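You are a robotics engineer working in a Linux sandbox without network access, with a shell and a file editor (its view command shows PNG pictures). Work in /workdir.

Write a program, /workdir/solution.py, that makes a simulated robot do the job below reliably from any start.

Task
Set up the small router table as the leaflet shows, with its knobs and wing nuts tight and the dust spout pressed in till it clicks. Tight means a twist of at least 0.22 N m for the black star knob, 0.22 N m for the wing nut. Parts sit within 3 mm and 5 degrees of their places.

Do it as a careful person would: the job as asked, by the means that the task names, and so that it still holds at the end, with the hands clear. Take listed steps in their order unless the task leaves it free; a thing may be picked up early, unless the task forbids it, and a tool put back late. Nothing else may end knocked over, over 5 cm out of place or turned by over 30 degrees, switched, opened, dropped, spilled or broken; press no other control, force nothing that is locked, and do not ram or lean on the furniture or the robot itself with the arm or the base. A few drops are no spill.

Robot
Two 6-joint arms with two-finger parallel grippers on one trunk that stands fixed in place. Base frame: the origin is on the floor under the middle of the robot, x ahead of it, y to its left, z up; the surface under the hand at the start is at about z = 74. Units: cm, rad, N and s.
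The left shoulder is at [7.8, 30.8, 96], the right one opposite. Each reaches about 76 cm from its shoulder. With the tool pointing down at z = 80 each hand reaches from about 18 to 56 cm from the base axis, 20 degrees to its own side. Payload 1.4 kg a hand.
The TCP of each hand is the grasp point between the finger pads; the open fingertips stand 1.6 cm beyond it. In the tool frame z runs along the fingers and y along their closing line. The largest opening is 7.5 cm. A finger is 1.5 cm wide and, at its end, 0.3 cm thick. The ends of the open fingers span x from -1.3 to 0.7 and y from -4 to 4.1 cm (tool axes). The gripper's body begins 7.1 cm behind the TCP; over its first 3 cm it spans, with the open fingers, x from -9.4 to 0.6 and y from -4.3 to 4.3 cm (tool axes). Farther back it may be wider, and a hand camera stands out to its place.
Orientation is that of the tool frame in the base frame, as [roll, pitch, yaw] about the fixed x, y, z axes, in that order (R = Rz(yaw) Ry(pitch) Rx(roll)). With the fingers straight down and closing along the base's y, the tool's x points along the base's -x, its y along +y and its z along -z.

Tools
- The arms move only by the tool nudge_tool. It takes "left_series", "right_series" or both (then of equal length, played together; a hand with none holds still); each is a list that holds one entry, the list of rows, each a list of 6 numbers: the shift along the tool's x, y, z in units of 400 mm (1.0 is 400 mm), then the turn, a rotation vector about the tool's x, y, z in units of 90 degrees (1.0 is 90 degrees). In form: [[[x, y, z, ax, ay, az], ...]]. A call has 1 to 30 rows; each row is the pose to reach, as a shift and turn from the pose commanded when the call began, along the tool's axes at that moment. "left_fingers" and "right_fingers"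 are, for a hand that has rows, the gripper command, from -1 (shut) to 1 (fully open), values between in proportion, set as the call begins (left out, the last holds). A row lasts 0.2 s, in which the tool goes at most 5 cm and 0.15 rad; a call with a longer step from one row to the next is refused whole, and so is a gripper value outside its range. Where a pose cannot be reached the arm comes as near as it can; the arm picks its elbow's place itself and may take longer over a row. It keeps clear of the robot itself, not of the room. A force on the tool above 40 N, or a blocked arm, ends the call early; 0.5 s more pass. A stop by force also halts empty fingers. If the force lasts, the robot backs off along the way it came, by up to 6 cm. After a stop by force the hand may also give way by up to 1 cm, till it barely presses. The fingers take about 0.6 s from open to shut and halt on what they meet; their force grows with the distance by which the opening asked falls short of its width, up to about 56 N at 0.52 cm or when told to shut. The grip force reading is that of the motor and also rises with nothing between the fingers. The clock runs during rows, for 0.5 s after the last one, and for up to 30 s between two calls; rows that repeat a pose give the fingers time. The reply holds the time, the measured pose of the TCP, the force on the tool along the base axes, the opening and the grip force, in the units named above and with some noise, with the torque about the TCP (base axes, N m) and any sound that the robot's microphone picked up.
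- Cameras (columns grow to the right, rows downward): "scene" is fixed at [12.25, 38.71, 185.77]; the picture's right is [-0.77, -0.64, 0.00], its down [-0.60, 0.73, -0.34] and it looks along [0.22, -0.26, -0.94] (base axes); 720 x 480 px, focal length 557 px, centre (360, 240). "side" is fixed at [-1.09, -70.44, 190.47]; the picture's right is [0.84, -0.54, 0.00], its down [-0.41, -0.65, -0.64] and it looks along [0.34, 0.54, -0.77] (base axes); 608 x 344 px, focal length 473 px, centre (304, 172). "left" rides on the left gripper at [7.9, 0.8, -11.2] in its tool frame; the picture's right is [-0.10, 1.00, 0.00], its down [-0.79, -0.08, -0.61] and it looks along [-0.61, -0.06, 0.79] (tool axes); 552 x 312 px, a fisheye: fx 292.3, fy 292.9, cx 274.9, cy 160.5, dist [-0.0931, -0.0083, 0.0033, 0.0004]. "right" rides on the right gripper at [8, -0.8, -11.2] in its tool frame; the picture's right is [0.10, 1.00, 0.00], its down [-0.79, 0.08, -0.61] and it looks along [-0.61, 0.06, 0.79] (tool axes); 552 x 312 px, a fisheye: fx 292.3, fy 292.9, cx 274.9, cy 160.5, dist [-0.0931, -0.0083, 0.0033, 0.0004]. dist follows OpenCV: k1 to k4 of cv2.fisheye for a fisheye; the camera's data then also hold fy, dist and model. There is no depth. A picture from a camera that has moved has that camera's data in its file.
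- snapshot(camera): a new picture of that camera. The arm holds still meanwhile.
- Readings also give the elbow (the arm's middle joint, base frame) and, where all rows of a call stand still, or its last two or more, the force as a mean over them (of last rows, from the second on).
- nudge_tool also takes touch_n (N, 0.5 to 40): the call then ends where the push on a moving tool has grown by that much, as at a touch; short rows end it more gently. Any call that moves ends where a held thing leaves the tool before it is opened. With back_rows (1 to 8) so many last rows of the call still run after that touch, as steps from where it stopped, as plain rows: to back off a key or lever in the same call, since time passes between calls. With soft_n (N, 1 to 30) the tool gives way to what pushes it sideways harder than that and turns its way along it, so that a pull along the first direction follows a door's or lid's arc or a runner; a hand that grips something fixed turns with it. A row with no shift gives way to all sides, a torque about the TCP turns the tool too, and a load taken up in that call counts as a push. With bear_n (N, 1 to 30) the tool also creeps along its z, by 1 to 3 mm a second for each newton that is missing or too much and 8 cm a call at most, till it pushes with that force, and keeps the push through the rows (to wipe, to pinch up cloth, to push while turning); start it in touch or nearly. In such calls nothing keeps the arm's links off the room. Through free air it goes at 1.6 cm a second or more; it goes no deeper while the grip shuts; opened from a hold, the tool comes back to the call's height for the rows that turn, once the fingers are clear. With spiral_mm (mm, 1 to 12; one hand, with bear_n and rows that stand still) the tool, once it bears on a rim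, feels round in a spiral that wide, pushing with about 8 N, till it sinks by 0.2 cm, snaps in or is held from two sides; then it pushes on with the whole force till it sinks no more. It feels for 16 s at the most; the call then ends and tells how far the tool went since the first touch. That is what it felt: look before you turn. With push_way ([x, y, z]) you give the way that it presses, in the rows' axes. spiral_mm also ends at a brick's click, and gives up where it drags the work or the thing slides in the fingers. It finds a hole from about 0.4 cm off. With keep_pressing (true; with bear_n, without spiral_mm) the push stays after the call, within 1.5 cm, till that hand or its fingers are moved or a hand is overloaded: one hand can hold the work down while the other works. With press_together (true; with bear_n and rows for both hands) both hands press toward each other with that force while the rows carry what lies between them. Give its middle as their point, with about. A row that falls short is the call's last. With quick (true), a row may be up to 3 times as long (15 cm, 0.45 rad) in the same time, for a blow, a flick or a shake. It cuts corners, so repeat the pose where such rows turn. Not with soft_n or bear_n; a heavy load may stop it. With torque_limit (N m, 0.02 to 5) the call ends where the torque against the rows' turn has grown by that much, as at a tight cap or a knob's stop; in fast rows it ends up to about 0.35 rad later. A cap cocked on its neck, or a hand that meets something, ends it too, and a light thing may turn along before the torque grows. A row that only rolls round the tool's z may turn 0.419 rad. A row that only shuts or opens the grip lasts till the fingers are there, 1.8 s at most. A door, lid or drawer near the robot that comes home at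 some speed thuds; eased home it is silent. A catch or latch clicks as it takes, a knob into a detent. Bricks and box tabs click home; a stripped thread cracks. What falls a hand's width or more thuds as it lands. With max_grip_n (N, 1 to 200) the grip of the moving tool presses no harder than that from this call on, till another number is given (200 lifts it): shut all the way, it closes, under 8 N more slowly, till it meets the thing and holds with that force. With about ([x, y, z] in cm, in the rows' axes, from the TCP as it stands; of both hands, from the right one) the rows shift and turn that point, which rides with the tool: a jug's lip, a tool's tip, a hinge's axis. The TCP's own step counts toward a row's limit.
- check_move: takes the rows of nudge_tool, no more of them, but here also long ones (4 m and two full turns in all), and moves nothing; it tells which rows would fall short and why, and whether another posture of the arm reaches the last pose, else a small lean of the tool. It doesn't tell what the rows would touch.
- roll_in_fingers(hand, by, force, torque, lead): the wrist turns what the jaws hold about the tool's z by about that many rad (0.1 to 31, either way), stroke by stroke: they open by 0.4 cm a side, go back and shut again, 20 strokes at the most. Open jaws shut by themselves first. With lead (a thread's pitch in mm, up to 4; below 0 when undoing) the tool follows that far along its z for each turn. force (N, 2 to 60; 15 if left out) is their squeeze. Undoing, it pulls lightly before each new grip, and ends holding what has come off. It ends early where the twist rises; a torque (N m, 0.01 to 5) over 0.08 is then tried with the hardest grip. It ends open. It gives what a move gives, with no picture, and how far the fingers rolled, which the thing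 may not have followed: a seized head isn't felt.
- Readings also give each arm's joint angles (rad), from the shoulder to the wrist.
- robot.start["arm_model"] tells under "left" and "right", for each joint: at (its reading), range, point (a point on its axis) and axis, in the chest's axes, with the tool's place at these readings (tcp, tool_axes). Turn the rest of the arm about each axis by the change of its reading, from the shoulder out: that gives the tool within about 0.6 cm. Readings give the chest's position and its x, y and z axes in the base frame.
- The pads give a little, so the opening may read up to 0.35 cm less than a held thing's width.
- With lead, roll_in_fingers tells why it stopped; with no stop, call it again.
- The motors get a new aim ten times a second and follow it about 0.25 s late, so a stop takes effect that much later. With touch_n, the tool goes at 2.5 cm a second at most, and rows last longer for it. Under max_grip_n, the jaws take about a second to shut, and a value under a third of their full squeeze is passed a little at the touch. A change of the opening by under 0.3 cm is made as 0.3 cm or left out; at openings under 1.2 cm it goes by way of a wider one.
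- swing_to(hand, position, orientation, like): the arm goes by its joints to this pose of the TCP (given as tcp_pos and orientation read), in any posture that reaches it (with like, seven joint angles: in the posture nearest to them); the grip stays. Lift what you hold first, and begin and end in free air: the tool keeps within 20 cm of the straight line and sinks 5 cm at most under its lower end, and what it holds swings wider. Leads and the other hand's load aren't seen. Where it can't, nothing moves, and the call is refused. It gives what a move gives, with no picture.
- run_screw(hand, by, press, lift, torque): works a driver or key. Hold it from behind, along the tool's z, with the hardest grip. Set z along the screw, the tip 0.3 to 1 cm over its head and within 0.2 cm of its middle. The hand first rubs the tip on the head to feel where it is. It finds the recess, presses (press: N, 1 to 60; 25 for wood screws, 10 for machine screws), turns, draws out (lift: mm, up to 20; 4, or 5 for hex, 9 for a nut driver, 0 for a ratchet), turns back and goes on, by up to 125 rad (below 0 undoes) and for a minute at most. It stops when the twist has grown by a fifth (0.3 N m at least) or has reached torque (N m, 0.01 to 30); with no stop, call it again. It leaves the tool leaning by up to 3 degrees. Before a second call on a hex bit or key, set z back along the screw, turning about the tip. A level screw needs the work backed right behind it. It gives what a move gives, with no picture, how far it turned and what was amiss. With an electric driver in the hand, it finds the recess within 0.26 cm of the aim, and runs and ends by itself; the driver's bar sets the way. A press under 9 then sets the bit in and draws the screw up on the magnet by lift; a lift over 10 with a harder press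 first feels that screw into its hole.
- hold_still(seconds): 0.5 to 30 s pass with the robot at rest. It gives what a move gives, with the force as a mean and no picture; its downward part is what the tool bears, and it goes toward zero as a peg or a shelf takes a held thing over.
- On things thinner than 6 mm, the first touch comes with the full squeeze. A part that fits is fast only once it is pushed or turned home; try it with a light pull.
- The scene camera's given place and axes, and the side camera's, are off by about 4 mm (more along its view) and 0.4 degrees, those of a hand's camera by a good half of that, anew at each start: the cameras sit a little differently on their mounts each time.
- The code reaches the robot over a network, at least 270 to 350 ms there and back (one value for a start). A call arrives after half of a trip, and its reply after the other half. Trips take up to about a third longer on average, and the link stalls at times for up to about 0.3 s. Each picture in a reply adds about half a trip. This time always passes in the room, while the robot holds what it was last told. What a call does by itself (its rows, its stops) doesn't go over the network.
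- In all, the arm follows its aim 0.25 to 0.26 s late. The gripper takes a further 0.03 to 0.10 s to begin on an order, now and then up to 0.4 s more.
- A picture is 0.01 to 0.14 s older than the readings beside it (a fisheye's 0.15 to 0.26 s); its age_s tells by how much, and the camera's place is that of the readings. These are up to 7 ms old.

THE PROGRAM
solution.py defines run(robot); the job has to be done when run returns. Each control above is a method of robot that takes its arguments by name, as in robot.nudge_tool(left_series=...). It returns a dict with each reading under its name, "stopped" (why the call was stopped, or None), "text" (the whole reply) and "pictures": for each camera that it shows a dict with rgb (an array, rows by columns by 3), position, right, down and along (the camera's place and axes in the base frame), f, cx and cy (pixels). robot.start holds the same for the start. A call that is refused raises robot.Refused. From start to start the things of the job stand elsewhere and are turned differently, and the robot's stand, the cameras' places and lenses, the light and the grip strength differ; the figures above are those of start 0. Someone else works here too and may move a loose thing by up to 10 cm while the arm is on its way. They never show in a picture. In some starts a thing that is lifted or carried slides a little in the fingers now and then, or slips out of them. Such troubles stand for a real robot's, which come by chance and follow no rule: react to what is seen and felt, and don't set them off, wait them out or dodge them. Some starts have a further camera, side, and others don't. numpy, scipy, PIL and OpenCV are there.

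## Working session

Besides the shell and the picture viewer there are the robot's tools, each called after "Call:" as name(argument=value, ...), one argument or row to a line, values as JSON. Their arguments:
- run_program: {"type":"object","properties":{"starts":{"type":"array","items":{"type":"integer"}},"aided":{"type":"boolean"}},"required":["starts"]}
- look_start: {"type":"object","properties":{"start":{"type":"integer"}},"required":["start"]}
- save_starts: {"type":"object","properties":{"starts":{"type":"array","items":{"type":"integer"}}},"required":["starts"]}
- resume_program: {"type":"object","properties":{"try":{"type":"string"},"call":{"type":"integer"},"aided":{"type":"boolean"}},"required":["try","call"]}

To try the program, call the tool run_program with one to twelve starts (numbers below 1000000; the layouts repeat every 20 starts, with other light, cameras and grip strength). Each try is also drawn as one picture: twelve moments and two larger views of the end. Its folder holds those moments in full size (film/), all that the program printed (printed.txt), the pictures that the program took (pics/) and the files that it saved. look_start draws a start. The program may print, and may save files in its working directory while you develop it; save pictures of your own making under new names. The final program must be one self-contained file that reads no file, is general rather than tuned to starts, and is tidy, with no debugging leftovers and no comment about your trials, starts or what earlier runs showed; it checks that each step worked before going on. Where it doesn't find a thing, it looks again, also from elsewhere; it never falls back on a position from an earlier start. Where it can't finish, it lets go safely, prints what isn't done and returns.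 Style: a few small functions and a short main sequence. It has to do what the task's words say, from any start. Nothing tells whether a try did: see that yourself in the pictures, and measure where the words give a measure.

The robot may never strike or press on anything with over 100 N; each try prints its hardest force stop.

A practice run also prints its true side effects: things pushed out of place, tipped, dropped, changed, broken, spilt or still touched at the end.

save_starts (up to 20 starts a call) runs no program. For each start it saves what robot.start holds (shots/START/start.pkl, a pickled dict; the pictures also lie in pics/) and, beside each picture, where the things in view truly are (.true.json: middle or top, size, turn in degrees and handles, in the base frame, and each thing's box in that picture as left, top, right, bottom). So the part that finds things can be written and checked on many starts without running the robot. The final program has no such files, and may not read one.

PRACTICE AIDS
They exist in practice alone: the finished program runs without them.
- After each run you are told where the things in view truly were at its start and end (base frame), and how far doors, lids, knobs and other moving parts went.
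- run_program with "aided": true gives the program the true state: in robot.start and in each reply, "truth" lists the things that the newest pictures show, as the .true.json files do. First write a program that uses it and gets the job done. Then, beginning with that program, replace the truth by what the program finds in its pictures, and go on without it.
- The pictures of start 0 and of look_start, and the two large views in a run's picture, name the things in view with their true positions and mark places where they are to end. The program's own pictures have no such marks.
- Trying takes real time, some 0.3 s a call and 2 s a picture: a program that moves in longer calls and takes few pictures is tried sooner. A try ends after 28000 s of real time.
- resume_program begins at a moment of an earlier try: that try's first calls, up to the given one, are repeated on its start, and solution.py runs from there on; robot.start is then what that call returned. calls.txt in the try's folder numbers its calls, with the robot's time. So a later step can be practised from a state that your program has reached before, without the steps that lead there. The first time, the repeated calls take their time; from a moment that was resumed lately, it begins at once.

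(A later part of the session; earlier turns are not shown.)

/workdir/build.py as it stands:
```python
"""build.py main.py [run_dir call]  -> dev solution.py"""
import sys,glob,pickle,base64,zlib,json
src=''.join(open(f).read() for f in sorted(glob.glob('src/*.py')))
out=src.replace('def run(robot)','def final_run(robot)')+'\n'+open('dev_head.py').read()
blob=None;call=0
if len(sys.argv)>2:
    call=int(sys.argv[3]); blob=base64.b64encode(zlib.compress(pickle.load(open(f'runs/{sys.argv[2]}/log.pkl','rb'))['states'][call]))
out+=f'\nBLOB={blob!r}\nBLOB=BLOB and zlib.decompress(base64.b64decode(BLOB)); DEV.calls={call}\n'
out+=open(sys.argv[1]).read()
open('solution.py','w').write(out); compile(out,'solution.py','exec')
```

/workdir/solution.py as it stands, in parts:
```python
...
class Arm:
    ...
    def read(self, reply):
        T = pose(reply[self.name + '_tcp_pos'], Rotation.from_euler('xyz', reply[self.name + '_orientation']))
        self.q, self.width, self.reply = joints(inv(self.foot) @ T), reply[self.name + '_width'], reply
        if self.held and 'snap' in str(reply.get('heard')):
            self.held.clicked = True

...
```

```bash
cd /workdir && (V=1 timeout 500 python3 dry.py 2 2>&1 | grep -v "NONE" | head -40 | cut -c1-200); cat src/e_arm.py; cat dev_head.py | head -80; cat main.py
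```

```text
   plan fence [37.6 41.8] 38 cost 1.5 left first 0.0 to goal 0.0 lean 10.0 10.0
   plan fence [37.6 41.8] 38 cost 1.5 left first 0.0 to goal 0.0 lean 10.0 10.0
   plan washer [22.3 -4.4] 16 cost 7.6 left first 2.3 to [40.5 39. ] 0.5 lean 31.0 31.0
   plan block [29.1 -7.9] 481 cost 1.7 right first 0.1 to [33. -6.] 0.1 lean 15.0 15.0
   plan washer [22.3 -4.4] 16 cost 8.8 right first 2.0 to [ 38.  -23.5] 0.5 lean 31.0 31.0
   plan washer [ 38.  -23.5] 16 cost 4.8 right first 0.0 to [25.5 -8.5] 0.0 lean 10.0 10.0
   plan washer [25.5 -8.5] 16 cost 3.3 left first 0.0 to goal 1.8 lean 10.0 10.0
   plan washer [51.4 10.4] 16 cost 3.6 left first 0.3 to [28. -1.] 0.3 lean 21.0 21.0
   haul [-11.     7.15   1.3 ] [-0.35 -1.97  0.  ] cost 13.4 far [0. 0. 0. 0. 0. 0. 0. 0. 0. 0.] yaw -2.0 edge 2.3 []
   haul [ 3.5  -7.68  1.4 ] [0. 0. 0.] cost 12.9 far [0. 0. 0. 0. 0. 0. 0. 0. 0. 0.] yaw 0.0 edge 2.3 []
   plan washer [51.4 10.4] 16 cost 3.6 left first 0.3 to [28. -1.] 0.3 lean 21.0 21.0
   haul [ 3.5  -7.68  1.4 ] [0. 0. 0.] cost 12.9 far [0. 0. 0. 0. 0. 0. 0. 0. 0. 0.] yaw 0.0 edge 2.3 []
   drag washer left [0. 8. 0.] hold None cost 1.5 2.0 [] lean 7.0
   drag washer right [-0.78 -3.92  0.  ] hold 0.7 cost 8.6 8.4 [] lean 38.0
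   plan washer [51.4 18.4] 16 cost 3.6 left first 0.3 to [28. -1.] 0.3 lean 21.0 21.0
   haul [ 3.5  -7.68  1.4 ] [0. 0. 0.] cost 14.9 far [0. 0. 0. 0. 0. 0. 0. 0. 0. 0.] yaw 0.0 edge 2.3 []
   drag washer left [0. 8. 0.] hold 0.2 cost 2.6 1.3 [] lean 3.0
   plan washer [51.4 26.4] 16 cost 3.6 left first 0.3 to [28. -1.] 0.3 lean 21.0 21.0
   haul [ 3.5  -7.68  1.4 ] [-0.35 -1.97  0.  ] cost 11.9 far [0. 0. 0. 0. 0. 0. 0. 0. 0. 0.] yaw 3.0 edge 2.4 ['block']
   plan block [33. -6.] 436 cost 1.6 left first 0.1 to [40.5 39. ] 0.0 lean 5.0 5.0
   haul [ 3.5  -7.68  1.4 ] [-0.35 -1.97  0.  ] cost 11.9 far [0. 0. 0. 0. 0. 0. 0. 0. 0. 0.] yaw 3.0 edge 2.4 []
   haul [ 3.5  -7.68  1.4 ] [0. 0. 0.] cost 11.4 far [0. 0. 0. 0. 0. 0. 0. 0. 0. 0.] yaw 0.0 edge 2.4 []
   plan washer [51.4 26.4] 16 cost 3.6 left first 0.3 to [38. -1.] 0.3 lean 21.0 21.0
   haul [ 3.5  -7.68  1.4 ] [0. 0. 0.] cost 11.4 far [0. 0. 0. 0. 0. 0. 0. 0. 0. 0.] yaw 0.0 edge 2.4 []
   drag washer left [0. 4. 0.] hold None cost 0.6 1.6 [] lean 7.0
   plan washer [51.4 30.4] 16 cost 5.5 left first 0.4 to [48.  36.5] 0.3 lean 21.0 21.0
   plan washer [48.  36.5] 16 cost 3.3 left first 0.0 to goal 1.8 lean 10.0 10.0
   plan knob [ 37.  -11.2] 44 cost 1.6 left first 0.0 to goal 0.1 lean 15.0 15.0
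   plan knob [ 32.  -19.6] 44 cost 3.0 right first 0.0 to [33.  -8.5] 0.0 lean 10.0 10.0
   plan knob [33.  -8.5] 44 cost 1.5 left first 0.0 to goal 0.0 lean 10.0 10.0
   plan spout [61.8 56.2] 231 cost 7.0 left first 0.9 to [48.99 39.11] 0.2 lean 40.0 38.0
   plan spout [48.  41.5] 231 cost 4.4 left first 0.7 to [48.  41.5] 0.7 lean 38.0 57.0
   plan spout [48.  41.5] 231 cost 1.5 left first 0.0 to goal 0.0 lean 10.0 10.0
   plan riser [37.4 71.4] 78 cost 3.5 left first 0.2 to goal 1.9 lean 15.0 15.0
   plan featherboard [48.4 62. ] 152 cost 3.7 left first 0.0 to [35.5 49. ] 0.0 lean 21.0 21.0
   plan featherboard [35.5 49. ] 152 cost 2.1 left first 0.0 to goal 0.6 lean 10.0 10.0
   plan nut [ 25.6  -18.31] 450 cost 5.7 right first 0.0 to [ 40.92 -27.  ] 0.0 lean 8.0 8.0
   plan nut [ 40.5 -26. ] 450 cost 4.2 right first 0.5 to [ 30.5  -18.72] 0.5 lean 28.0 50.0
   plan nut [ 30.5 -18.5] 450 cost 1.7 left first 0.2 to goal 0.0 lean 22.0 10.0
   plan nut [ 51.41 -29.49] 450 cost 5.1 right first 1.4 to [ 30.58 -18.7 ] 0.6 lean 44.0 35.0


class Trouble(Exception):
    """Something that keeps a step from being done as planned."""


class Arm:
    """An arm and what is known of its errors: six joint offsets, the foot's shift and tilt, the camera's mount."""
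    STIFFNESS = np.array([80, 80, 80, 10, 10, 10]) * 100  # N cm per rad

    def __init__(self, robot, name):
        self.robot, self.name, start = robot, name, robot.start
        self.foot = shift(*np.add(start['chest position'], [*start['arm_model'][name]['point'][0][:2], 0]))
        self.error = np.r_[.005, .01, .005, np.zeros(7), -.012, np.zeros(7)]
        self.known = within(.012, .01, .015, .05, .035, .04, 1.5, .8, .35, .004, .007, .001, *[.25] * 3, *[.004] * 3)
        self.friction, self.held, self.spurned = FRICTION.copy(), None, []
        self.read(start)
        self.mount = inv(self.foot @ links(self.q)[3]) @ View(start['pictures'][name]).T
        self.aim, self.field = self.q, self.view(start, np.eye(4), 7.5)

    def read(self, reply):
        T = pose(reply[self.name + '_tcp_pos'], Rotation.from_euler('xyz', reply[self.name + '_orientation']))
        self.q, self.width, self.reply = joints(inv(self.foot) @ T), reply[self.name + '_width'], reply
        if self.held and 'snap' in str(reply.get('heard')):
            self.held.clicked = True

    def angles(self):
        return self.q - PLAY * np.tanh((self.aim - self.q) / .004)

    def base(self):
        return moved(self.foot, self.error[6:12])

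    def hand(self):
        """Where the hand truly is."""
        return self.base() @ links(self.angles() + self.error[:6])[3]

    def camera(self, error=None):
        error = self.error if error is None else error
        return moved(self.foot, error[6:12]) @ links(self.angles() + error[:6])[3] @ moved(self.mount, error[12:])

    def doubt(self, T):
        """How far off, as a covariance, the camera may see a thing at T."""
        steps = [between(T, self.camera() @ inv(self.camera(self.error + change)) @ T) for change in np.linalg.cholesky(inv(self.known)).T]
        return np.transpose(steps) @ steps

    def solve(self, T):
        return joints(inv(self.base()) @ T) - self.error[:6]

    def distance(self, points):
        return norm(points[..., :2] - self.base()[:2, 3], axis=-1)

    def bearing(self, point):
        return np.arctan2(*(point - self.foot[:3, 3])[1::-1])

    def dislike(self, q):
        """A cost for postures like those in which something went wrong."""
        return sum(2 * np.exp(-3 * ((q - other) ** 2).sum(-1)) for other in self.spurned)

    def view(self, reply, hand, width):
        """The picture from the hand's camera, with its true pose and with the gripper masked out."""
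        view = View(reply['pictures'][self.name])
        view.T, view.free[-70:, 150:-130] = hand @ moved(self.mount, self.error[12:]), False
        view.blank(gripper(width), hand, 3)
        return view

    def look(self):
        return self.view(self.robot.snapshot(camera=self.name), self.hand(), self.width)

    def learn(self, view, seen, trust, T, doubt):
        """Updates the errors from a thing that the view puts at seen, and that is at T within doubt."""
        weight = np.linalg.cholesky(inv(inv(trust) + inv(within(*np.hypot(doubt, [.08] * 3 + [.003] * 3))))).T
        prior, sight = np.linalg.cholesky(self.known).T, inv(view.T) @ seen
        fit = least_squares(lambda error: np.r_[prior @ (error - self.error), weight @ between(T, self.camera(error) @ sight)],
                            self.error, x_scale=np.diag(self.known) ** -.5)
        log('learn', self.name, round(fit.cost, 1), between(T, seen) * [10, 10, 10, 1e3, 1e3, 1e3])  #dev
        if fit.cost < 12:
            self.error, self.known = fit.x, fit.jac.T @ fit.jac
        view.T = self.camera()
        return view.T @ sight

    def settle(self):
        """Makes the measured pose the commanded one."""
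        T, self.aim = self.foot @ links(self.q)[3], self.q
        with suppress(self.robot.Refused):
            self.read(self.robot.swing_to(hand=self.name, position=T[:3, 3].tolist(),
                                          orientation=Rotation.from_matrix(T[:3, :3]).as_euler('xyz').tolist()))

    def send(self, aims, opening):
        """Commands these joint angles, a row each."""
        aims = np.vstack([self.aim, np.clip(aims, LOW, HIGH)])
        hands = links(aims)[3]
        counts = [int(max(norm(d[:3]) / 4.4, norm(d[3:]) / .13, abs(change).max() / .13)) + 1
                  for d, change in zip(map(between, hands, hands[1:]), np.diff(aims, axis=0))]
        aims = np.vstack([np.linspace(a, b, n + 1)[1:] for a, b, n in zip(aims, aims[1:], counts)])
        fingers = {} if opening is None else {self.name + '_fingers': min(opening / 3.75 - 1, 1)}
        for part in np.array_split(aims, (len(aims) + 29) // 30):
            rows = [(between(np.eye(4), T) / np.repeat([40, pi / 2], 3)).tolist() for T in inv(links(self.aim)[3]) @ links(part)[3]]
            try:
                self.read(self.robot.nudge_tool(**{self.name + '_series': [rows]}, **fingers))
            except self.robot.Refused as refusal:
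                raise Trouble(str(refusal))
            self.aim, reply = part[-1], self.reply
            record(self)  #dev
            if reply['stopped'] or any('out of reach' in key for key in reply):
                log('STOP', {k: v for k, v in reply.items() if k != 'text' and isinstance(v, str)}, rd(self))  #dev
                self.settle()
                raise Trouble(f'the {self.name} arm was stopped')

    def jacobian(self, q):
        hands = links(q + np.vstack([np.zeros(6), 1e-5 * np.eye(6)]))[3]
        return np.array([between(hands[0], T) for T in hands[1:]]).T / 1e-5

    def follow(self, path, push=0 * Z, opening=None):
        """Takes the joints along a path, leading them by their friction and by their give under a load.
        Gives the way that each joint went last."""
        last, way, aims = self.angles(), np.zeros(6), []
        force = push + Z * (self.held.kind.weight if self.held else 0)
        for q in path:
            moving = abs(q - last) > .001
            way, last = np.where(moving, np.sign(q - last), way), np.where(moving, q, last)
            out = links(q)[2][:2, 3] @ [np.cos(q[0]), np.sin(q[0])] - 24
            up, down = self.friction + np.outer([.0005, .0008], np.eye(6)[1]) * out
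            aims.append(q + (up - down) / 2 + way * (up + down) / 2 + force @ self.jacobian(q)[:3] / self.STIFFNESS)
        self.send(aims + aims[-1:], opening)
        log('   follow', self.name, len(path), 'miss', between(self.base() @ links(path[-1] + self.error[:6])[3], self.hand()) * [10, 10, 10, 1e3, 1e3, 1e3])  #dev
        return way

    def straight(self, T, speed):
        """The joints' path that takes the hand straight to T, at about so many cm a row."""
        start = self.hand()
        step = between(start, T)
        shares = eased(max(norm(step[:3]), 30 * norm(step[3:]), 25 * abs(self.solve(T) - self.angles()).max()) / speed)
        return self.solve(np.array([moved(start, step * share) for share in shares]))

    def line(self, T, speed=3):
        """Moves the hand through free air, and learns the joints' friction from how far they fall short."""
        path, start = self.straight(T, speed), self.angles()
        way = self.follow(path) * (abs(path[-1] - start) > .005)
        self.friction += .3 * ((path[-1] - self.angles()) * way).clip(-.01, .01) * [way > 0, way < 0]
        self.friction = self.friction.clip(.5 * FRICTION, 1.5 * FRICTION)

    def arrive(self, T, tolerance):
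        """Sees to it that the hand is at T."""
        for _ in range(3):
            if norm(between(T, self.hand())[:3]) < tolerance:
                return
            if self.solve(T)[2] > .45:  # a straighter arm does not follow its aim
                self.line(T, 2)
        raise Trouble(f'the {self.name} hand does not get where it should')

    def press(self, T, push=0 * Z, speed=.5):
        """Moves the hand where it meets something, adding a push."""
        self.follow(self.straight(T, speed), push)

    def relax(self):
        self.follow([self.angles()])

    def holds(self):
        """Tells whether what the fingers grip stands a light pull."""
        start = self.hand()
        for rise in (.8, 1):
            self.press(shift(z=rise) @ start)
            log('pull', self.hand()[2, 3] - start[2, 3], rd(self))  #dev
            if self.hand()[2, 3] - start[2, 3] > rise / 2:
                return False
        self.press(start)
        return True

    def grip(self, opening):
        try:
            self.send([self.aim] * 2, opening)
        except Trouble:  # the arm sprang back as the fingers let go
            self.send([self.aim] * 2, opening)


def eased(rows):
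    t = np.linspace(0, 1, int(1.5 * rows) + 3)[1:]
    return t * t * (3 - 2 * t)
import pickle,traceback,base64,zlib,time
np.set_printoptions(precision=2,suppress=True,linewidth=200)
class Halt(BaseException): pass
class DEV: limit=4600; real=4600; troubles=6; t0=time.time(); out=open('log.txt','w'); calls=0; pics=0; t=0; truth={}; rec=[]; shots=[]; states={}; view=None
def log(*a):
    print(f'[{DEV.calls} {DEV.t:.0f}]',*a,file=DEV.out,flush=True)
    DEV.troubles-={'TROUBLE':1,'sweep':.04}.get(a[0],0)
    if a[0] in('TROUBLE','sweep') and DEV.troubles<=0: raise Halt('troubles')
def record(a):
    r=a.reply; DEV.rec.append(dict(call=DEV.calls,h=a.name,q=a.q,aim=a.aim,f=r[a.name+'_wrist_force'],m=r[a.name+'_moment'],w=a.width,t=r['time_s']))
    extra={k:v for k,v in r.items() if k not in('text','truth','pictures','time_s','stops so far') and not k.startswith(('left_','right_','chest')) and 'allow a turn' not in k and v}
    if extra: log('EXTRA',extra)
HEIGHT=dict(fence=4.8,riser=1.2,featherboard=1.2,washer=.8,knob=2.6,block=3.6,spout=5.2,guard=3.6,nut=2.2)
def things(tr):
    T={}
    for t in (tr['things'] if isinstance(tr,dict) else tr): T.setdefault(t['name'].split()[-1],[]).append(t)
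    return T
def true_pose(kind,t):
    if kind=='table': return shift(*t['centre'][:2],TOP)@turn(Z,np.radians(t['yaw']))
    if kind=='leaflet': return shift(*t['centre'][:2],BENCH)@turn(Z,np.radians(t['yaw']))
    return shift(*t['centre'])@turn(Z,np.radians(t['yaw']))@turn(X if kind in('guard','nut') else Y,np.radians(t['tilt']))@shift(z=-HEIGHT[kind]/2)
def off(name,T):
    if name not in DEV.truth or name not in HEIGHT: return None
    c=at(T,[0,0,HEIGHT[name]/2]); t=min(DEV.truth[name],key=lambda t:norm(c-t['centre']))
    return f"{(c-t['centre'])*10} tilt {np.degrees(np.arccos(T[2,2].clip(-1,1))):.1f}/{t['tilt']} yaw {np.degrees(np.arctan2(T[1,0],T[0,0])):.1f}/{t['yaw']}"
def shot(tag,view,thing,T):
    DEV.shots.append(dict(tag=tag,call=DEV.calls,name=thing.name,T=T,cam=view.T,free=np.packbits(view.free),truth=DEV.truth,body=thing.body.__dict__ if thing.name=='table' else None))
class Proxy:
    Refused=Exception
    def __init__(s,r): s.r=r; s.start=r.start; s.Refused=r.Refused; DEV.truth=things(r.start.get('truth',[]))
    def __getattr__(s,k):
        def f(**kw):
            if DEV.t>DEV.limit or time.time()-DEV.t0>DEV.real: raise Halt('time')
            DEV.calls+=1; r=getattr(s.r,k)(**kw); DEV.t=r.get('time_s',DEV.t)
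            if k=='snapshot': DEV.truth=things(r.get('truth',[]))
            return r
        return f
def freeze(shop,extra=None):
    ar=[{k:v for k,v in a.__dict__.items() if k not in('robot','reply','held','field')}|dict(fld={k:v for k,v in a.field.__dict__.items() if k!='rgb'}) for a in shop.arms]
    th=lambda t:None if t is None else {k:(v.__dict__ if k=='body' else v) for k,v in t.__dict__.items() if k!='kind' and (k!='body' or t.name=='table')}
    DEV.states[DEV.calls]=pickle.dumps(dict(arms=ar,held=[th(a.held) for a in shop.arms],things=[th(t) for t in shop.things],rest={k:v for k,v in shop.__dict__.items() if k not in('robot','arms','things','table')},extra=extra)); log('STATE',extra if isinstance(extra,(int,str)) else extra and extra[0])
def thaw(robot,blob):
    S=pickle.loads(blob); shop=Shop.__new__(Shop); shop.robot=robot; shop.__dict__.update(S['rest'])
    def th(d):
        if d is None: return None
        t=Thing(d['name'],d['T']); t.__dict__.update({k:v for k,v in d.items() if k!='body'})
        if 'body' in d: t.body=Body(1); t.body.__dict__.update(d['body'])
        return t
    shop.things=[th(d) for d in S['things']]; shop.table=[t for t in shop.things if t.name=='table'][0]; shop.arms=[]
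    for d,h in zip(S['arms'],S['held']):
        a=Arm.__new__(Arm); a.__dict__.update(d); a.robot=robot; a.held=th(h); a.field=View.__new__(View); a.field.__dict__.update(d['fld']); shop.arms.append(a)
    return shop,S['extra']
def run(robot):
    t0=time.time()
    try: work(Proxy(robot))
    except Halt as e: log('HALT',e)
    except Exception: log(traceback.format_exc())
    finally: log('END real',round(time.time()-t0),'cpu',round(time.process_time())); pickle.dump(dict(rec=DEV.rec,shots=DEV.shots,states=DEV.states),open('log.pkl','wb'))
def rd(a): return f"F {a.reply[a.name+'_wrist_force']} M {a.reply[a.name+'_moment']} w {a.width} lag {((a.aim-a.q)*1e3).round()}"
def tru(shop,name,place,look=False):
    """true offset of the part from its place, table frame, mm"""
    if not DEV.truth: return ''
    if look: shop.robot.snapshot(camera='left')
    if 'table' not in DEV.truth or name not in DEV.truth: return 'unseen'
    T=true_pose('table',DEV.truth['table'][0]); T=min(T@turn(Z,[0,pi]),key=lambda T:norm(between(T,shop.table.T)[3:]))
    c=at(T@place,[0,0,HEIGHT[name]/2]); t=min(DEV.truth[name],key=lambda t:norm(c-t['centre']))
    return f"TRUE {(t['centre']-c)*10} tilt {t['tilt']} yaw {(t['yaw']-np.degrees(np.arctan2((T@place)[1,0],(T@place)[0,0]))+180)%360-180:.1f}"
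def resume(robot):
    shop,extra=thaw(robot,BLOB)
    for a in shop.arms: a.reply=robot.start
    return shop,extra
def work(robot):
    if BLOB is None: return final_run(robot)
    shop,extra=resume(robot)
    try:
        while shop.steps:
            freeze(shop, len(STEPS) - len(shop.steps))
            persist(shop, fit)
            shop.steps.pop(0)
    except Trouble as trouble: log('GAVE UP',trouble)
    for arm in shop.arms: park(shop,arm)
```

```bash
cd /workdir && for d in runs/034*; do echo $d $(grep -h "END\|HALT" $d/log.txt | tr '\n' ' ') $(ls $d/pics | grep -c png); done; cat > final.py <<'E'
"""final.py -> the finished solution.py"""
import glob,re
src=''.join(open(f).read() for f in sorted(glob.glob('src/*.py')))
out=''.join(l for l in src.splitlines(True) if not l.rstrip().endswith('#dev'))
compile(out,'solution.py','exec'); open('solution.py','w').write(out); print(len(out.splitlines()),'lines')
E
python3 final.py; python3 -m pyflakes solution.py 2>&1 | head; sed -n 1,30p solution.py
```

```text
runs/034_start41 [864 2188] END real 2587 cpu 102 179
runs/034_start42 [890 2407] HALT troubles [890 2407] END real 2506 cpu 163 197
runs/034_start43 [307 688] HALT troubles [307 688] END real 833 cpu 67 98
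runs/034_start45 [1053 2881] END real 3130 cpu 170 226
runs/034_start46 [1219 2967] END real 3231 cpu 156 266
runs/034_start50 [924 2449] END real 2756 cpu 111 191
runs/034_start51 [393 1415] HALT troubles [393 1415] END real 1518 cpu 391 160
runs/034_start53 [915 2404] END real 2657 cpu 118 190
runs/034_start54 [934 2439] END real 2687 cpu 113 194
runs/034_start56 [601 1684] HALT troubles [601 1684] END real 2002 cpu 305 146
runs/034_start57 [437 1458] HALT troubles [437 1458] END real 1493 cpu 302 171
runs/034_start59 [985 2645] END real 2861 cpu 129 209
1752 lines
python3.13: No module named pyflakes
"""Sets up the small router table. Units are cm, rad and N; a pose is a 4 x 4 matrix."""
from collections import Counter
from contextlib import suppress
from functools import cached_property

import cv2
import numpy as np
from numpy import pi
from numpy.linalg import inv, norm
from scipy.linalg import block_diag
from scipy.ndimage import binary_fill_holes
from scipy.optimize import least_squares
from scipy.spatial import ConvexHull
from scipy.spatial.transform import Rotation

BENCH, TOP = 74.0, 82.2  # heights of the bench and of the router table's top
X, Y, Z = np.eye(3)


# ---------------------------------------------------------------- poses

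def shift(x=0, y=0, z=0):
    T = np.tile(np.eye(4), np.broadcast(x, y, z).shape + (1, 1))
    T[..., 0, 3], T[..., 1, 3], T[..., 2, 3] = x, y, z
    return T


def turn(axis, angle=1.0):
    v = np.asarray(angle, float)[..., None] * axis
    T = np.tile(np.eye(4), v.shape[:-1] + (1, 1))
```

```bash
cd /workdir && sed -i 's/class DEV: limit=4600; real=4600; troubles=6/class DEV: limit=4200; real=3900; troubles=8/' dev_head.py && python3 build.py main.py && cp -r src src_038
```

```text
(no output)
```

Call:
run_program(
  starts=[62,63,66,71,76,77,70,60,64,67,68,72],
  aided=true,
)

```text
start 62: the program ran to its end; ended at 2545 s after 964 calls; force stops 0; side effects: none; picture: runs/038_start62/film.png
truly, at the start (base frame, cm): small router table middle [35.3, 16.8, 79.6], turned -92.0 degrees; router fence middle [37.6, 41.8, 76.4], turned 1.0 degrees; orange bit guard middle [53.3, -17.9, 76.1], turned -151.0 degrees; red stop block middle [29.1, -7.8, 75.8], turned -37.0 degrees; wooden riser middle [37.3, 71.4, 74.6], turned -172.0 degrees; yellow featherboard middle [48.4, 62.1, 74.6], turned -158.0 degrees; thick white washer middle [51.4, 10.4, 74.4], turned -52.0 degrees; thick white washer middle [22.3, -4.4, 74.4], turned -9.0 degrees; black dust spout middle [61.8, 56.2, 75.9], turned 148.0 degrees; black star knob middle [37.0, -11.2, 75.3], turned -117.0 degrees; wing nut middle [51.4, -29.5, 74.7], turned -52.0 degrees; black star knob middle [32.1, -19.6, 75.3], turned 45.0 degrees; wing nut middle [25.6, -18.3, 74.7], turned 177.0 degrees
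truly, at the end (base frame, cm): small router table middle [34.7, 14.7, 79.6], turned -92.0 degrees; router fence middle [40.0, 14.6, 84.6], turned -92.0 degrees; orange bit guard middle [34.7, 14.8, 87.6], turned -92.0 degrees; red stop block middle [31.9, 27.3, 82.8], turned 89.0 degrees; wooden riser middle [27.1, 15.1, 82.8], turned 88.0 degrees; yellow featherboard middle [28.3, 15.0, 84.0], turned -92.0 degrees; thick white washer middle [42.2, 25.6, 83.8], turned 103.0 degrees; thick white washer middle [41.5, 3.6, 83.8], turned -168.0 degrees; black dust spout middle [39.9, 14.6, 87.2], turned 104.0 degrees; black star knob middle [41.5, 3.5, 85.5], turned -157.0 degrees; wing nut middle [27.2, 18.5, 85.7], turned 97.0 degrees; black star knob middle [42.3, 25.5, 85.5], turned 138.0 degrees; wing nut middle [27.0, 11.5, 85.7], turned 98.0 degrees

start 63: the program ran to its end; ended at 2421 s after 929 calls; force stops 0; side effects: none; picture: runs/038_start63/film.png
truly, at the start (base frame, cm): small router table middle [48.6, 16.2, 79.6], turned -87.0 degrees; router fence middle [48.8, 40.9, 76.4], turned 2.0 degrees; orange bit guard middle [48.3, -14.8, 75.3], turned 61.0 degrees; red stop block middle [60.9, -26.9, 75.8], turned 64.0 degrees; wooden riser middle [38.3, 69.0, 74.6], turned 130.0 degrees; yellow featherboard middle [57.3, 54.0, 74.6], turned -85.0 degrees; thick white washer middle [40.5, -16.1, 74.4], turned -98.0 degrees; thick white washer middle [35.6, -6.0, 74.4], turned 91.0 degrees; black dust spout middle [39.9, 50.4, 75.9], turned -20.0 degrees; black star knob middle [45.0, -6.4, 75.3], turned -84.0 degrees; wing nut middle [32.8, -0.6, 74.7], turned 109.0 degrees; black star knob middle [45.8, -26.6,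 75.3], turned -122.0 degrees; wing nut middle [37.3, -26.1, 74.7], turned -76.0 degrees
truly, at the end (base frame, cm): small router table middle [42.1, 25.5, 79.6], turned -91.0 degrees; router fence middle [47.4, 25.4, 84.6], turned -91.0 degrees; orange bit guard middle [42.1, 25.5, 87.6], turned -91.0 degrees; red stop block middle [38.9, 38.1, 82.8], turned -90.0 degrees; wooden riser middle [34.5, 25.7, 82.8], turned 89.0 degrees; yellow featherboard middle [35.6, 25.6, 84.0], turned -91.0 degrees; thick white washer middle [49.4, 36.5, 83.8], turned -62.0 degrees; thick white washer middle [49.2, 14.5, 83.8], turned -135.0 degrees; black dust spout middle [47.3, 25.4, 87.2], turned -139.0 degrees; black star knob middle [49.2, 14.5, 85.5], turned -94.0 degrees; wing nut middle [34.4, 22.1, 85.7], turned 102.0 degrees; black star knob middle [49.4, 36.5, 85.5], turned -160.0 degrees; wing nut middle [34.5, 29.1, 85.7], turned 89.0 degrees

start 66: the program ran to its end; ended at 2613 s after 1009 calls; force stops 4, the hardest at 49 N; side effects: none; picture: runs/038_start66/film.png
truly, at the start (base frame, cm): small router table middle [50.3, 14.7, 79.6], turned 91.0 degrees; router fence middle [48.2, 40.6, 76.4], turned -174.0 degrees; orange bit guard middle [39.8, -34.1, 75.3], turned 66.0 degrees; red stop block middle [64.4, -18.9, 75.4], turned -38.0 degrees; wooden riser middle [44.6, 52.9, 74.6], turned 171.0 degrees; yellow featherboard middle [65.7, 58.3, 74.6], turned 130.0 degrees; thick white washer middle [34.4, -17.8, 74.4], turned -42.0 degrees; thick white washer middle [52.6, -32.5, 74.4], turned 151.0 degrees; black dust spout middle [72.5, 42.8, 75.9], turned 57.0 degrees; black star knob middle [42.3, -23.1, 75.3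], turned 125.0 degrees; wing nut middle [63.6, -7.5, 74.7], turned -82.0 degrees; black star knob middle [44.9, -10.8, 75.3], turned 164.0 degrees; wing nut middle [36.7, -6.5, 74.7], turned 13.0 degrees
truly, at the end (base frame, cm): small router table middle [50.7, 14.9, 79.6], turned 101.0 degrees; router fence middle [45.6, 13.9, 84.6], turned 101.0 degrees; orange bit guard middle [39.8, -34.1, 75.3], turned 66.0 degrees; red stop block middle [64.4, -18.9, 75.4], turned -38.0 degrees; wooden riser middle [58.2, 16.5, 82.8], turned 101.0 degrees; yellow featherboard middle [57.0, 16.1, 84.0], turned 102.0 degrees; thick white washer middle [41.6, 24.3, 83.8], turned -77.0 degrees; thick white washer middle [45.8, 2.8, 83.8], turned -132.0 degrees; black dust spout middle [45.7, 14.0, 87.2], turned 152.0 degrees; black star knob middle [45.8, 2.8, 85.5], turned 152.0 degrees; wing nut middle [58.8, 13.0, 86.1], turned -46.0 degrees; black star knob middle [41.5, 24.3, 85.5], turned 94.0 degrees; wing nut middle [57.5, 19.8, 85.7], turned -70.0 degrees; router table leaflet middle [74.3, 12.0, 96.3], turned -90.0 degrees

start 71: the program ran to its end; ended at 2250 s after 846 calls; force stops 0; side effects: none; picture: runs/038_start71/film.png
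truly, at the start (base frame, cm): small router table middle [44.8, 32.2, 79.6], turned -84.0 degrees; router fence middle [50.1, 58.3, 76.4], turned 7.0 degrees; orange bit guard middle [44.7, -3.2, 75.3], turned 122.0 degrees; red stop block middle [63.1, 9.5, 75.8], turned -171.0 degrees; wooden riser middle [36.2, 74.2, 74.6], turned 59.0 degrees; yellow featherboard middle [48.7, 77.5, 74.6], turned -56.0 degrees; thick white washer middle [44.6, -6.3, 74.4], turned -24.0 degrees; thick white washer middle [33.8, 8.5, 74.4], turned -107.0 degrees; black dust spout middle [72.4, 65.0, 75.9], turned -51.0 degrees; black star knob middle [47.3, 8.3, 75.3], turned 99.0 degrees; wing nut middle [35.1, -4.0, 74.7], turned -42.0 degrees; black star knob middle [49.2, -12.9, 75.3], turned 91.0 degrees; wing nut middle [35.4, -14.9, 74.7], turned -23.0 degrees
truly, at the end (base frame, cm): small router table middle [44.7, 32.2, 79.6], turned -83.0 degrees; router fence middle [49.9, 32.7, 84.6], turned -83.0 degrees; orange bit guard middle [44.7, 32.1, 87.6], turned -84.0 degrees; red stop block middle [40.1, 44.2, 82.8], turned -83.0 degrees; wooden riser middle [37.1, 31.2, 82.8], turned -84.0 degrees; yellow featherboard middle [38.3, 31.4, 84.0], turned -83.0 degrees; thick white washer middle [50.6, 43.9, 83.8], turned -2.0 degrees; thick white washer middle [53.1, 22.0, 83.8], turned -154.0 degrees; black dust spout middle [49.9, 32.7, 87.2], turned -128.0 degrees; black star knob middle [53.1, 22.1, 85.5], turned 34.0 degrees; wing nut middle [37.6, 27.8, 85.7], turned -74.0 degrees; black star knob middle [50.6, 43.9, 85.5], turned 87.0 degrees; wing nut middle [36.8, 34.8, 85.7], turned 102.0 degrees

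start 76: the program ran to its end; ended at 2425 s after 923 calls; force stops 0; side effects: none; picture: runs/038_start76/film.png
truly, at the start (base frame, cm): small router table middle [45.5, 22.3, 79.6], turned -91.0 degrees; router fence middle [44.5, 47.4, 76.4], turned 0.0 degrees; orange bit guard middle [28.2, 8.6, 75.3], turned -76.0 degrees; red stop block middle [60.9, -4.4, 75.8], turned -17.0 degrees; wooden riser middle [52.3, 67.6, 74.6], turned -102.0 degrees; yellow featherboard middle [34.6, 70.1, 74.6], turned 59.0 degrees; thick white washer middle [37.4, -5.7, 74.4], turned 82.0 degrees; thick white washer middle [28.2, -20.4, 74.4], turned -176.0 degrees; black dust spout middle [55.7, 57.3, 75.9], turned 82.0 degrees; black star knob middle [39.1, 1.2, 75.3], turned -70.0 degrees; wing nut middle [31.5, -3.7, 74.7], turned -86.0 degrees; black star knob middle [49.6, -23.1, 75.3], turned -179.0 degrees; wing nut middle [71.4, -13.0, 74.7], turned 136.0 degrees
truly, at the end (base frame, cm): small router table middle [43.9, 26.2, 79.6], turned -89.0 degrees; router fence middle [49.2, 26.3, 84.6], turned -89.0 degrees; orange bit guard middle [43.9, 26.3, 87.6], turned -89.0 degrees; red stop block middle [40.4, 38.6, 82.8], turned 91.0 degrees; wooden riser middle [36.3, 26.1, 82.8], turned -89.0 degrees; yellow featherboard middle [37.5, 26.1, 84.0], turned -89.0 degrees; thick white washer middle [50.9, 37.4, 83.8], turned -140.0 degrees; black dust spout middle [49.1, 26.3, 87.2], turned -107.0 degrees; black star knob middle [51.4, 15.3, 85.5], turned -94.0 degrees; wing nut middle [36.4, 22.5, 85.7], turned 104.0 degrees; black star knob middle [50.9, 37.3, 85.5], turned -93.0 degrees; wing nut middle [36.3, 29.5, 85.7],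 turned 100.0 degrees

start 77: the program ran to its end; ended at 2863 s after 1130 calls; force stops 0; side effects: none; picture: runs/038_start77/film.png
truly, at the start (base frame, cm): small router table middle [54.5, 14.5, 79.6], turned -89.0 degrees; router fence middle [52.9, 37.8, 76.4], turned -2.0 degrees; orange bit guard middle [54.5, -14.9, 75.3], turned -20.0 degrees; red stop block middle [72.4, -22.7, 75.8], turned -175.0 degrees; wooden riser middle [46.7, 46.8, 74.6], turned 176.0 degrees; yellow featherboard middle [69.2, 54.7, 74.6], turned 151.0 degrees; thick white washer middle [39.7, 10.3, 74.4], turned -80.0 degrees; thick white washer middle [47.9, -14.7, 74.4], turned 116.0 degrees; black dust spout middle [55.1, 58.9, 75.9], turned 66.0 degrees; black star knob middle [40.4, -13.5, 75.3], turned -11.0 degrees; wing nut middle [42.5, -33.3, 74.7], turned 21.0 degrees; black star knob middle [66.9, -32.6, 75.3], turned -107.0 degrees; wing nut middle [51.9, -28.3, 74.7], turned 110.0 degrees
truly, at the end (base frame, cm): small router table middle [44.9, 22.8, 79.6], turned -91.0 degrees; router fence middle [50.2, 22.7, 84.6], turned -91.0 degrees; orange bit guard middle [44.9, 22.8, 87.6], turned -91.0 degrees; red stop block middle [41.9, 35.3, 82.8], turned -90.0 degrees; wooden riser middle [37.2, 22.9, 82.8], turned 89.0 degrees; yellow featherboard middle [38.4, 22.8, 84.0], turned -91.0 degrees; black dust spout middle [50.1, 22.7, 87.2], turned -175.0 degrees; black star knob middle [51.9, 11.7, 85.5], turned -40.0 degrees; wing nut middle [37.2, 19.4, 85.7], turned 99.0 degrees; black star knob middle [52.3, 33.6, 85.5], turned -94.0 degrees; wing nut middle [37.3, 26.4, 85.7], turned 98.0 degrees

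start 70: the program ran to its end; ended at 2340 s after 882 calls; force stops 0; side effects: none; picture: runs/038_start70/film.png
truly, at the start (base frame, cm): small router table middle [49.6, 27.5, 79.6], turned -84.0 degrees; router fence middle [48.6, 51.9, 76.4], turned 0.0 degrees; orange bit guard middle [47.8, -4.5, 75.3], turned 51.0 degrees; red stop block middle [37.8, -21.4, 75.8], turned -125.0 degrees; wooden riser middle [39.0, 63.0, 74.6], turned -153.0 degrees; yellow featherboard middle [63.0, 77.8, 74.6], turned -156.0 degrees; thick white washer middle [43.9, 6.7, 74.4], turned 166.0 degrees; thick white washer middle [35.8, -9.7, 74.4], turned 137.0 degrees; black dust spout middle [73.1, 59.6, 75.9], turned 25.0 degrees; black star knob middle [46.1, -15.5, 75.3], turned 97.0 degrees; wing nut middle [53.1, -19.3, 74.7], turned -28.0 degrees; black star knob middle [32.4, 6.7, 75.3], turned -100.0 degrees; wing nut middle [67.4, -6.5, 74.7], turned 159.0 degrees
truly, at the end (base frame, cm): small router table middle [45.1, 26.7, 79.6], turned -95.0 degrees; router fence middle [50.4, 26.2, 84.6], turned -95.0 degrees; orange bit guard middle [45.2, 26.8, 87.6], turned -95.0 degrees; red stop block middle [43.1, 39.5, 82.8], turned 85.0 degrees; wooden riser middle [37.5, 27.4, 82.8], turned -95.0 degrees; yellow featherboard middle [38.8, 27.4, 84.0], turned -95.0 degrees; thick white washer middle [51.2, 15.1, 83.8], turned 90.0 degrees; thick white washer middle [53.2, 37.0, 83.8], turned -74.0 degrees; black dust spout middle [50.3, 26.3, 87.2], turned 160.0 degrees; black star knob middle [53.3, 37.0, 85.5], turned 17.0 degrees; wing nut middle [37.2, 24.0, 85.7], turned 93.0 degrees; black star knob middle [51.2, 15.1,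 85.5], turned -45.0 degrees; wing nut middle [37.9, 30.9, 85.7], turned 85.0 degrees

start 60: the program ran to its end; ended at 2390 s after 910 calls; force stops 0; side effects: none; picture: runs/038_start60/film.png
truly, at the start (base frame, cm): small router table middle [46.2, 12.2, 79.6], turned -87.0 degrees; router fence middle [43.1, 36.5, 76.4], turned 0.0 degrees; orange bit guard middle [55.1, -30.9, 75.3], turned 141.0 degrees; red stop block middle [37.9, -12.8, 75.8], turned -45.0 degrees; wooden riser middle [34.7, 46.6, 74.6], turned -21.0 degrees; yellow featherboard middle [51.5, 57.9, 74.6], turned 5.0 degrees; thick white washer middle [44.7, -14.5, 74.4], turned -84.0 degrees; thick white washer middle [69.5, -16.1, 74.4], turned -118.0 degrees; black dust spout middle [61.8, 51.1, 75.9], turned 178.0 degrees; black star knob middle [37.5, -27.6, 75.3], turned 117.0 degrees; wing nut middle [37.4, -19.2, 74.7], turned 59.0 degrees; black star knob middle [45.5, -31.2, 75.3], turned -180.0 degrees; wing nut middle [30.5, -14.4, 74.7], turned 149.0 degrees
truly, at the end (base frame, cm): small router table middle [39.3, 17.1, 79.6], turned -88.0 degrees; router fence middle [44.6, 17.2, 84.6], turned -88.0 degrees; orange bit guard middle [39.3, 17.0, 87.6], turned -88.0 degrees; red stop block middle [35.6, 29.5, 82.8], turned -88.0 degrees; wooden riser middle [31.6, 16.8, 82.8], turned -88.0 degrees; yellow featherboard middle [32.9, 16.9, 84.0], turned -88.0 degrees; thick white washer middle [46.8, 6.4, 83.8], turned -137.0 degrees; thick white washer middle [46.0, 28.4, 83.8], turned -111.0 degrees; black dust spout middle [44.5, 17.2, 87.2], turned -71.0 degrees; black star knob middle [46.8, 6.4, 85.5], turned 143.0 degrees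; wing nut middle [31.5, 20.3, 85.7], turned 91.0 degrees; black star knob middle [46.1, 28.4, 85.5], turned -37.0 degrees; wing nut middle [31.8, 13.3, 85.7], turned -78.0 degrees; green hose plug middle [30.5, 79.4, 74.7], turned 90.0 degrees

start 64: the program ran to its end; ended at 2316 s after 906 calls; force stops 0; side effects: none; picture: runs/038_start64/film.png
truly, at the start (base frame, cm): small router table middle [51.5, 16.6, 79.6], turned -91.0 degrees; router fence middle [48.6, 41.9, 76.4], turned -5.0 degrees; orange bit guard middle [37.5, -27.2, 75.3], turned -175.0 degrees; red stop block middle [45.1, -14.0, 75.8], turned 114.0 degrees; wooden riser middle [40.9, 63.3, 74.6], turned 109.0 degrees; yellow featherboard middle [50.7, 60.2, 74.6], turned -88.0 degrees; thick white washer middle [57.0, -27.6, 74.4], turned -100.0 degrees; thick white washer middle [36.1, 19.5, 74.4], turned 126.0 degrees; black dust spout middle [65.9, 56.3, 75.9], turned -128.0 degrees; black star knob middle [48.7, -20.9, 75.3], turned -116.0 degrees; wing nut middle [38.6, -12.5, 74.7], turned 2.0 degrees; black star knob middle [41.3, -4.5, 75.3], turned 2.0 degrees; wing nut middle [40.9, -21.7, 74.7], turned 91.0 degrees
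truly, at the end (base frame, cm): small router table middle [44.4, 23.2, 79.6], turned -97.0 degrees; router fence middle [49.6, 22.6, 84.6], turned -97.0 degrees; orange bit guard middle [44.3, 23.2, 87.6], turned -97.0 degrees; red stop block middle [42.6, 36.0, 82.8], turned 83.0 degrees; wooden riser middle [36.8, 24.0, 82.8], turned -97.0 degrees; yellow featherboard middle [38.0, 23.9, 84.0], turned -97.0 degrees; thick white washer middle [52.8, 33.2, 83.8], turned -62.0 degrees; thick white washer middle [50.2, 11.4, 83.8], turned 114.0 degrees; black dust spout middle [49.5, 22.6, 87.2], turned 38.0 degrees; black star knob middle [50.2, 11.4, 85.5], turned 75.0 degrees; wing nut middle [36.4, 20.6, 85.7], turned -122.0 degrees; black star knob middle [52.8, 33.3, 85.5], turned 14.0 degrees; wing nut middle [37.2, 27.6, 85.7], turned 86.0 degrees

start 67: the program ran to its end; ended at 2256 s after 904 calls; force stops 0; side effects: none; picture: runs/038_start67/film.png
truly, at the start (base frame, cm): small router table middle [49.9, 24.1, 79.6], turned -87.0 degrees; router fence middle [49.1, 47.2, 76.4], turned -1.0 degrees; orange bit guard middle [39.8, -21.1, 75.3], turned -126.0 degrees; red stop block middle [63.9, -21.1, 75.8], turned -20.0 degrees; wooden riser middle [40.9, 68.2, 74.6], turned 80.0 degrees; yellow featherboard middle [52.5, 62.7, 74.6], turned -110.0 degrees; thick white washer middle [50.7, -8.1, 74.4], turned -106.0 degrees; thick white washer middle [34.2, 5.9, 74.4], turned 132.0 degrees; black dust spout middle [62.6, 60.6, 75.9], turned 179.0 degrees; black star knob middle [44.5, -5.6, 75.3], turned -49.0 degrees; wing nut middle [36.1, -3.7, 74.7], turned 97.0 degrees; black star knob middle [47.9, 3.0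, 75.3], turned 65.0 degrees; wing nut middle [44.6, -13.4, 74.7], turned -75.0 degrees
truly, at the end (base frame, cm): small router table middle [45.6, 24.0, 79.6], turned -98.0 degrees; router fence middle [50.8, 23.3, 84.6], turned -98.0 degrees; orange bit guard middle [45.6, 24.0, 87.6], turned -98.0 degrees; red stop block middle [44.1, 36.9, 82.8], turned 82.0 degrees; wooden riser middle [38.0, 25.0, 82.8], turned -98.0 degrees; yellow featherboard middle [39.2, 25.0, 84.0], turned -98.0 degrees; thick white washer middle [54.2, 33.9, 83.8], turned -115.0 degrees; thick white washer middle [51.1, 12.1, 83.8], turned -24.0 degrees; black dust spout middle [50.7, 23.4, 87.2], turned 8.0 degrees; black star knob middle [54.2, 33.9, 85.5], turned -26.0 degrees; wing nut middle [37.6, 21.6, 85.7], turned 83.0 degrees; black star knob middle [51.2, 12.1, 85.5], turned 172.0 degrees; wing nut middle [38.5, 28.6, 85.7], turned 80.0 degrees

start 68: the program ran to its end; ended at 2765 s after 1033 calls; force stops 0; side effects: none; picture: runs/038_start68/film.png
truly, at the start (base frame, cm): small router table middle [46.4, 17.2, 79.6], turned -91.0 degrees; router fence middle [50.3, 42.9, 76.4], turned 10.0 degrees; orange bit guard middle [42.3, -25.7, 75.3], turned -104.0 degrees; red stop block middle [49.8, -9.9, 75.8], turned 164.0 degrees; wooden riser middle [48.9, 68.6, 74.6], turned -89.0 degrees; yellow featherboard middle [76.0, 48.4, 74.6], turned -101.0 degrees; thick white washer middle [70.4, -24.5, 74.4], turned -54.0 degrees; thick white washer middle [71.1, -8.0, 74.4], turned -54.0 degrees; black dust spout middle [38.0, 56.2, 75.9], turned -57.0 degrees; black star knob middle [49.4, -3.0, 75.3], turned 179.0 degrees; wing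 nut middle [52.8, -22.4, 74.7], turned 178.0 degrees; black star knob middle [42.4, -7.3, 75.3], turned -129.0 degrees; wing nut middle [40.4, -14.3, 74.7], turned 137.0 degrees
truly, at the end (base frame, cm): small router table middle [43.6, 20.2, 79.6], turned -94.0 degrees; router fence middle [48.9, 19.9, 84.6], turned -94.0 degrees; orange bit guard middle [41.5, 20.9, 83.5], turned -93.0 degrees; red stop block middle [41.1, 32.9, 82.8], turned 87.0 degrees; wooden riser middle [36.0, 20.7, 82.8], turned -94.0 degrees; yellow featherboard middle [37.2, 20.6, 84.0], turned -93.0 degrees; black dust spout middle [48.8, 19.9, 87.2], turned -123.0 degrees; black star knob middle [51.4, 30.7, 85.5], turned 138.0 degrees; wing nut middle [36.2, 24.2, 85.7], turned -84.0 degrees; black star knob middle [50.1, 8.8, 85.5], turned 138.0 degrees; wing nut middle [35.8, 17.2, 85.7], turned 100.0 degrees

start 72: the program ran to its end; ended at 2429 s after 878 calls; force stops 0; side effects: none; picture: runs/038_start72/film.png
truly, at the start (base frame, cm): small router table middle [42.3, 28.5, 79.6], turned -83.0 degrees; router fence middle [42.1, 57.0, 76.4], turned -7.0 degrees; orange bit guard middle [43.3, -8.2, 75.3], turned -101.0 degrees; red stop block middle [55.1, -12.3, 75.8], turned -21.0 degrees; wooden riser middle [31.3, 75.6, 74.6], turned 70.0 degrees; yellow featherboard middle [40.5, 74.5, 74.6], turned -89.0 degrees; thick white washer middle [37.8, -5.6, 74.4], turned -158.0 degrees; thick white washer middle [35.6, -13.1, 74.4], turned -17.0 degrees; black dust spout middle [51.3, 72.4, 75.9], turned 110.0 degrees; black star knob middle [41.7, 1.3, 75.3], turned -58.0 degrees; wing nut middle [33.4, 3.5, 74.7], turned -104.0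 degrees; black star knob middle [27.7, -7.2, 75.3], turned 116.0 degrees; wing nut middle [69.6, 3.4, 74.7], turned 116.0 degrees; router table leaflet middle [69.3, 32.0, 96.3], turned -90.0 degrees
truly, at the end (base frame, cm): small router table middle [42.2, 28.5, 79.6], turned -83.0 degrees; router fence middle [47.4, 29.2, 84.6], turned -83.0 degrees; orange bit guard middle [42.2, 28.6, 87.6], turned -83.0 degrees; red stop block middle [37.5, 40.5, 82.8], turned 97.0 degrees; wooden riser middle [34.6, 27.6, 82.8], turned 97.0 degrees; yellow featherboard middle [35.8, 27.8, 84.0], turned -83.0 degrees; thick white washer middle [50.7, 18.4, 83.8], turned 178.0 degrees; thick white washer middle [48.1, 40.4, 83.8], turned 65.0 degrees; black dust spout middle [47.3, 29.2, 87.2], turned 50.0 degrees; black star knob middle [48.1, 40.3, 85.5], turned 30.0 degrees; wing nut middle [35.1, 24.1, 85.7], turned 105.0 degrees; black star knob middle [50.7, 18.5, 85.5], turned 149.0 degrees; wing nut middle [34.3, 31.1, 85.7], turned 105.0 degrees
```

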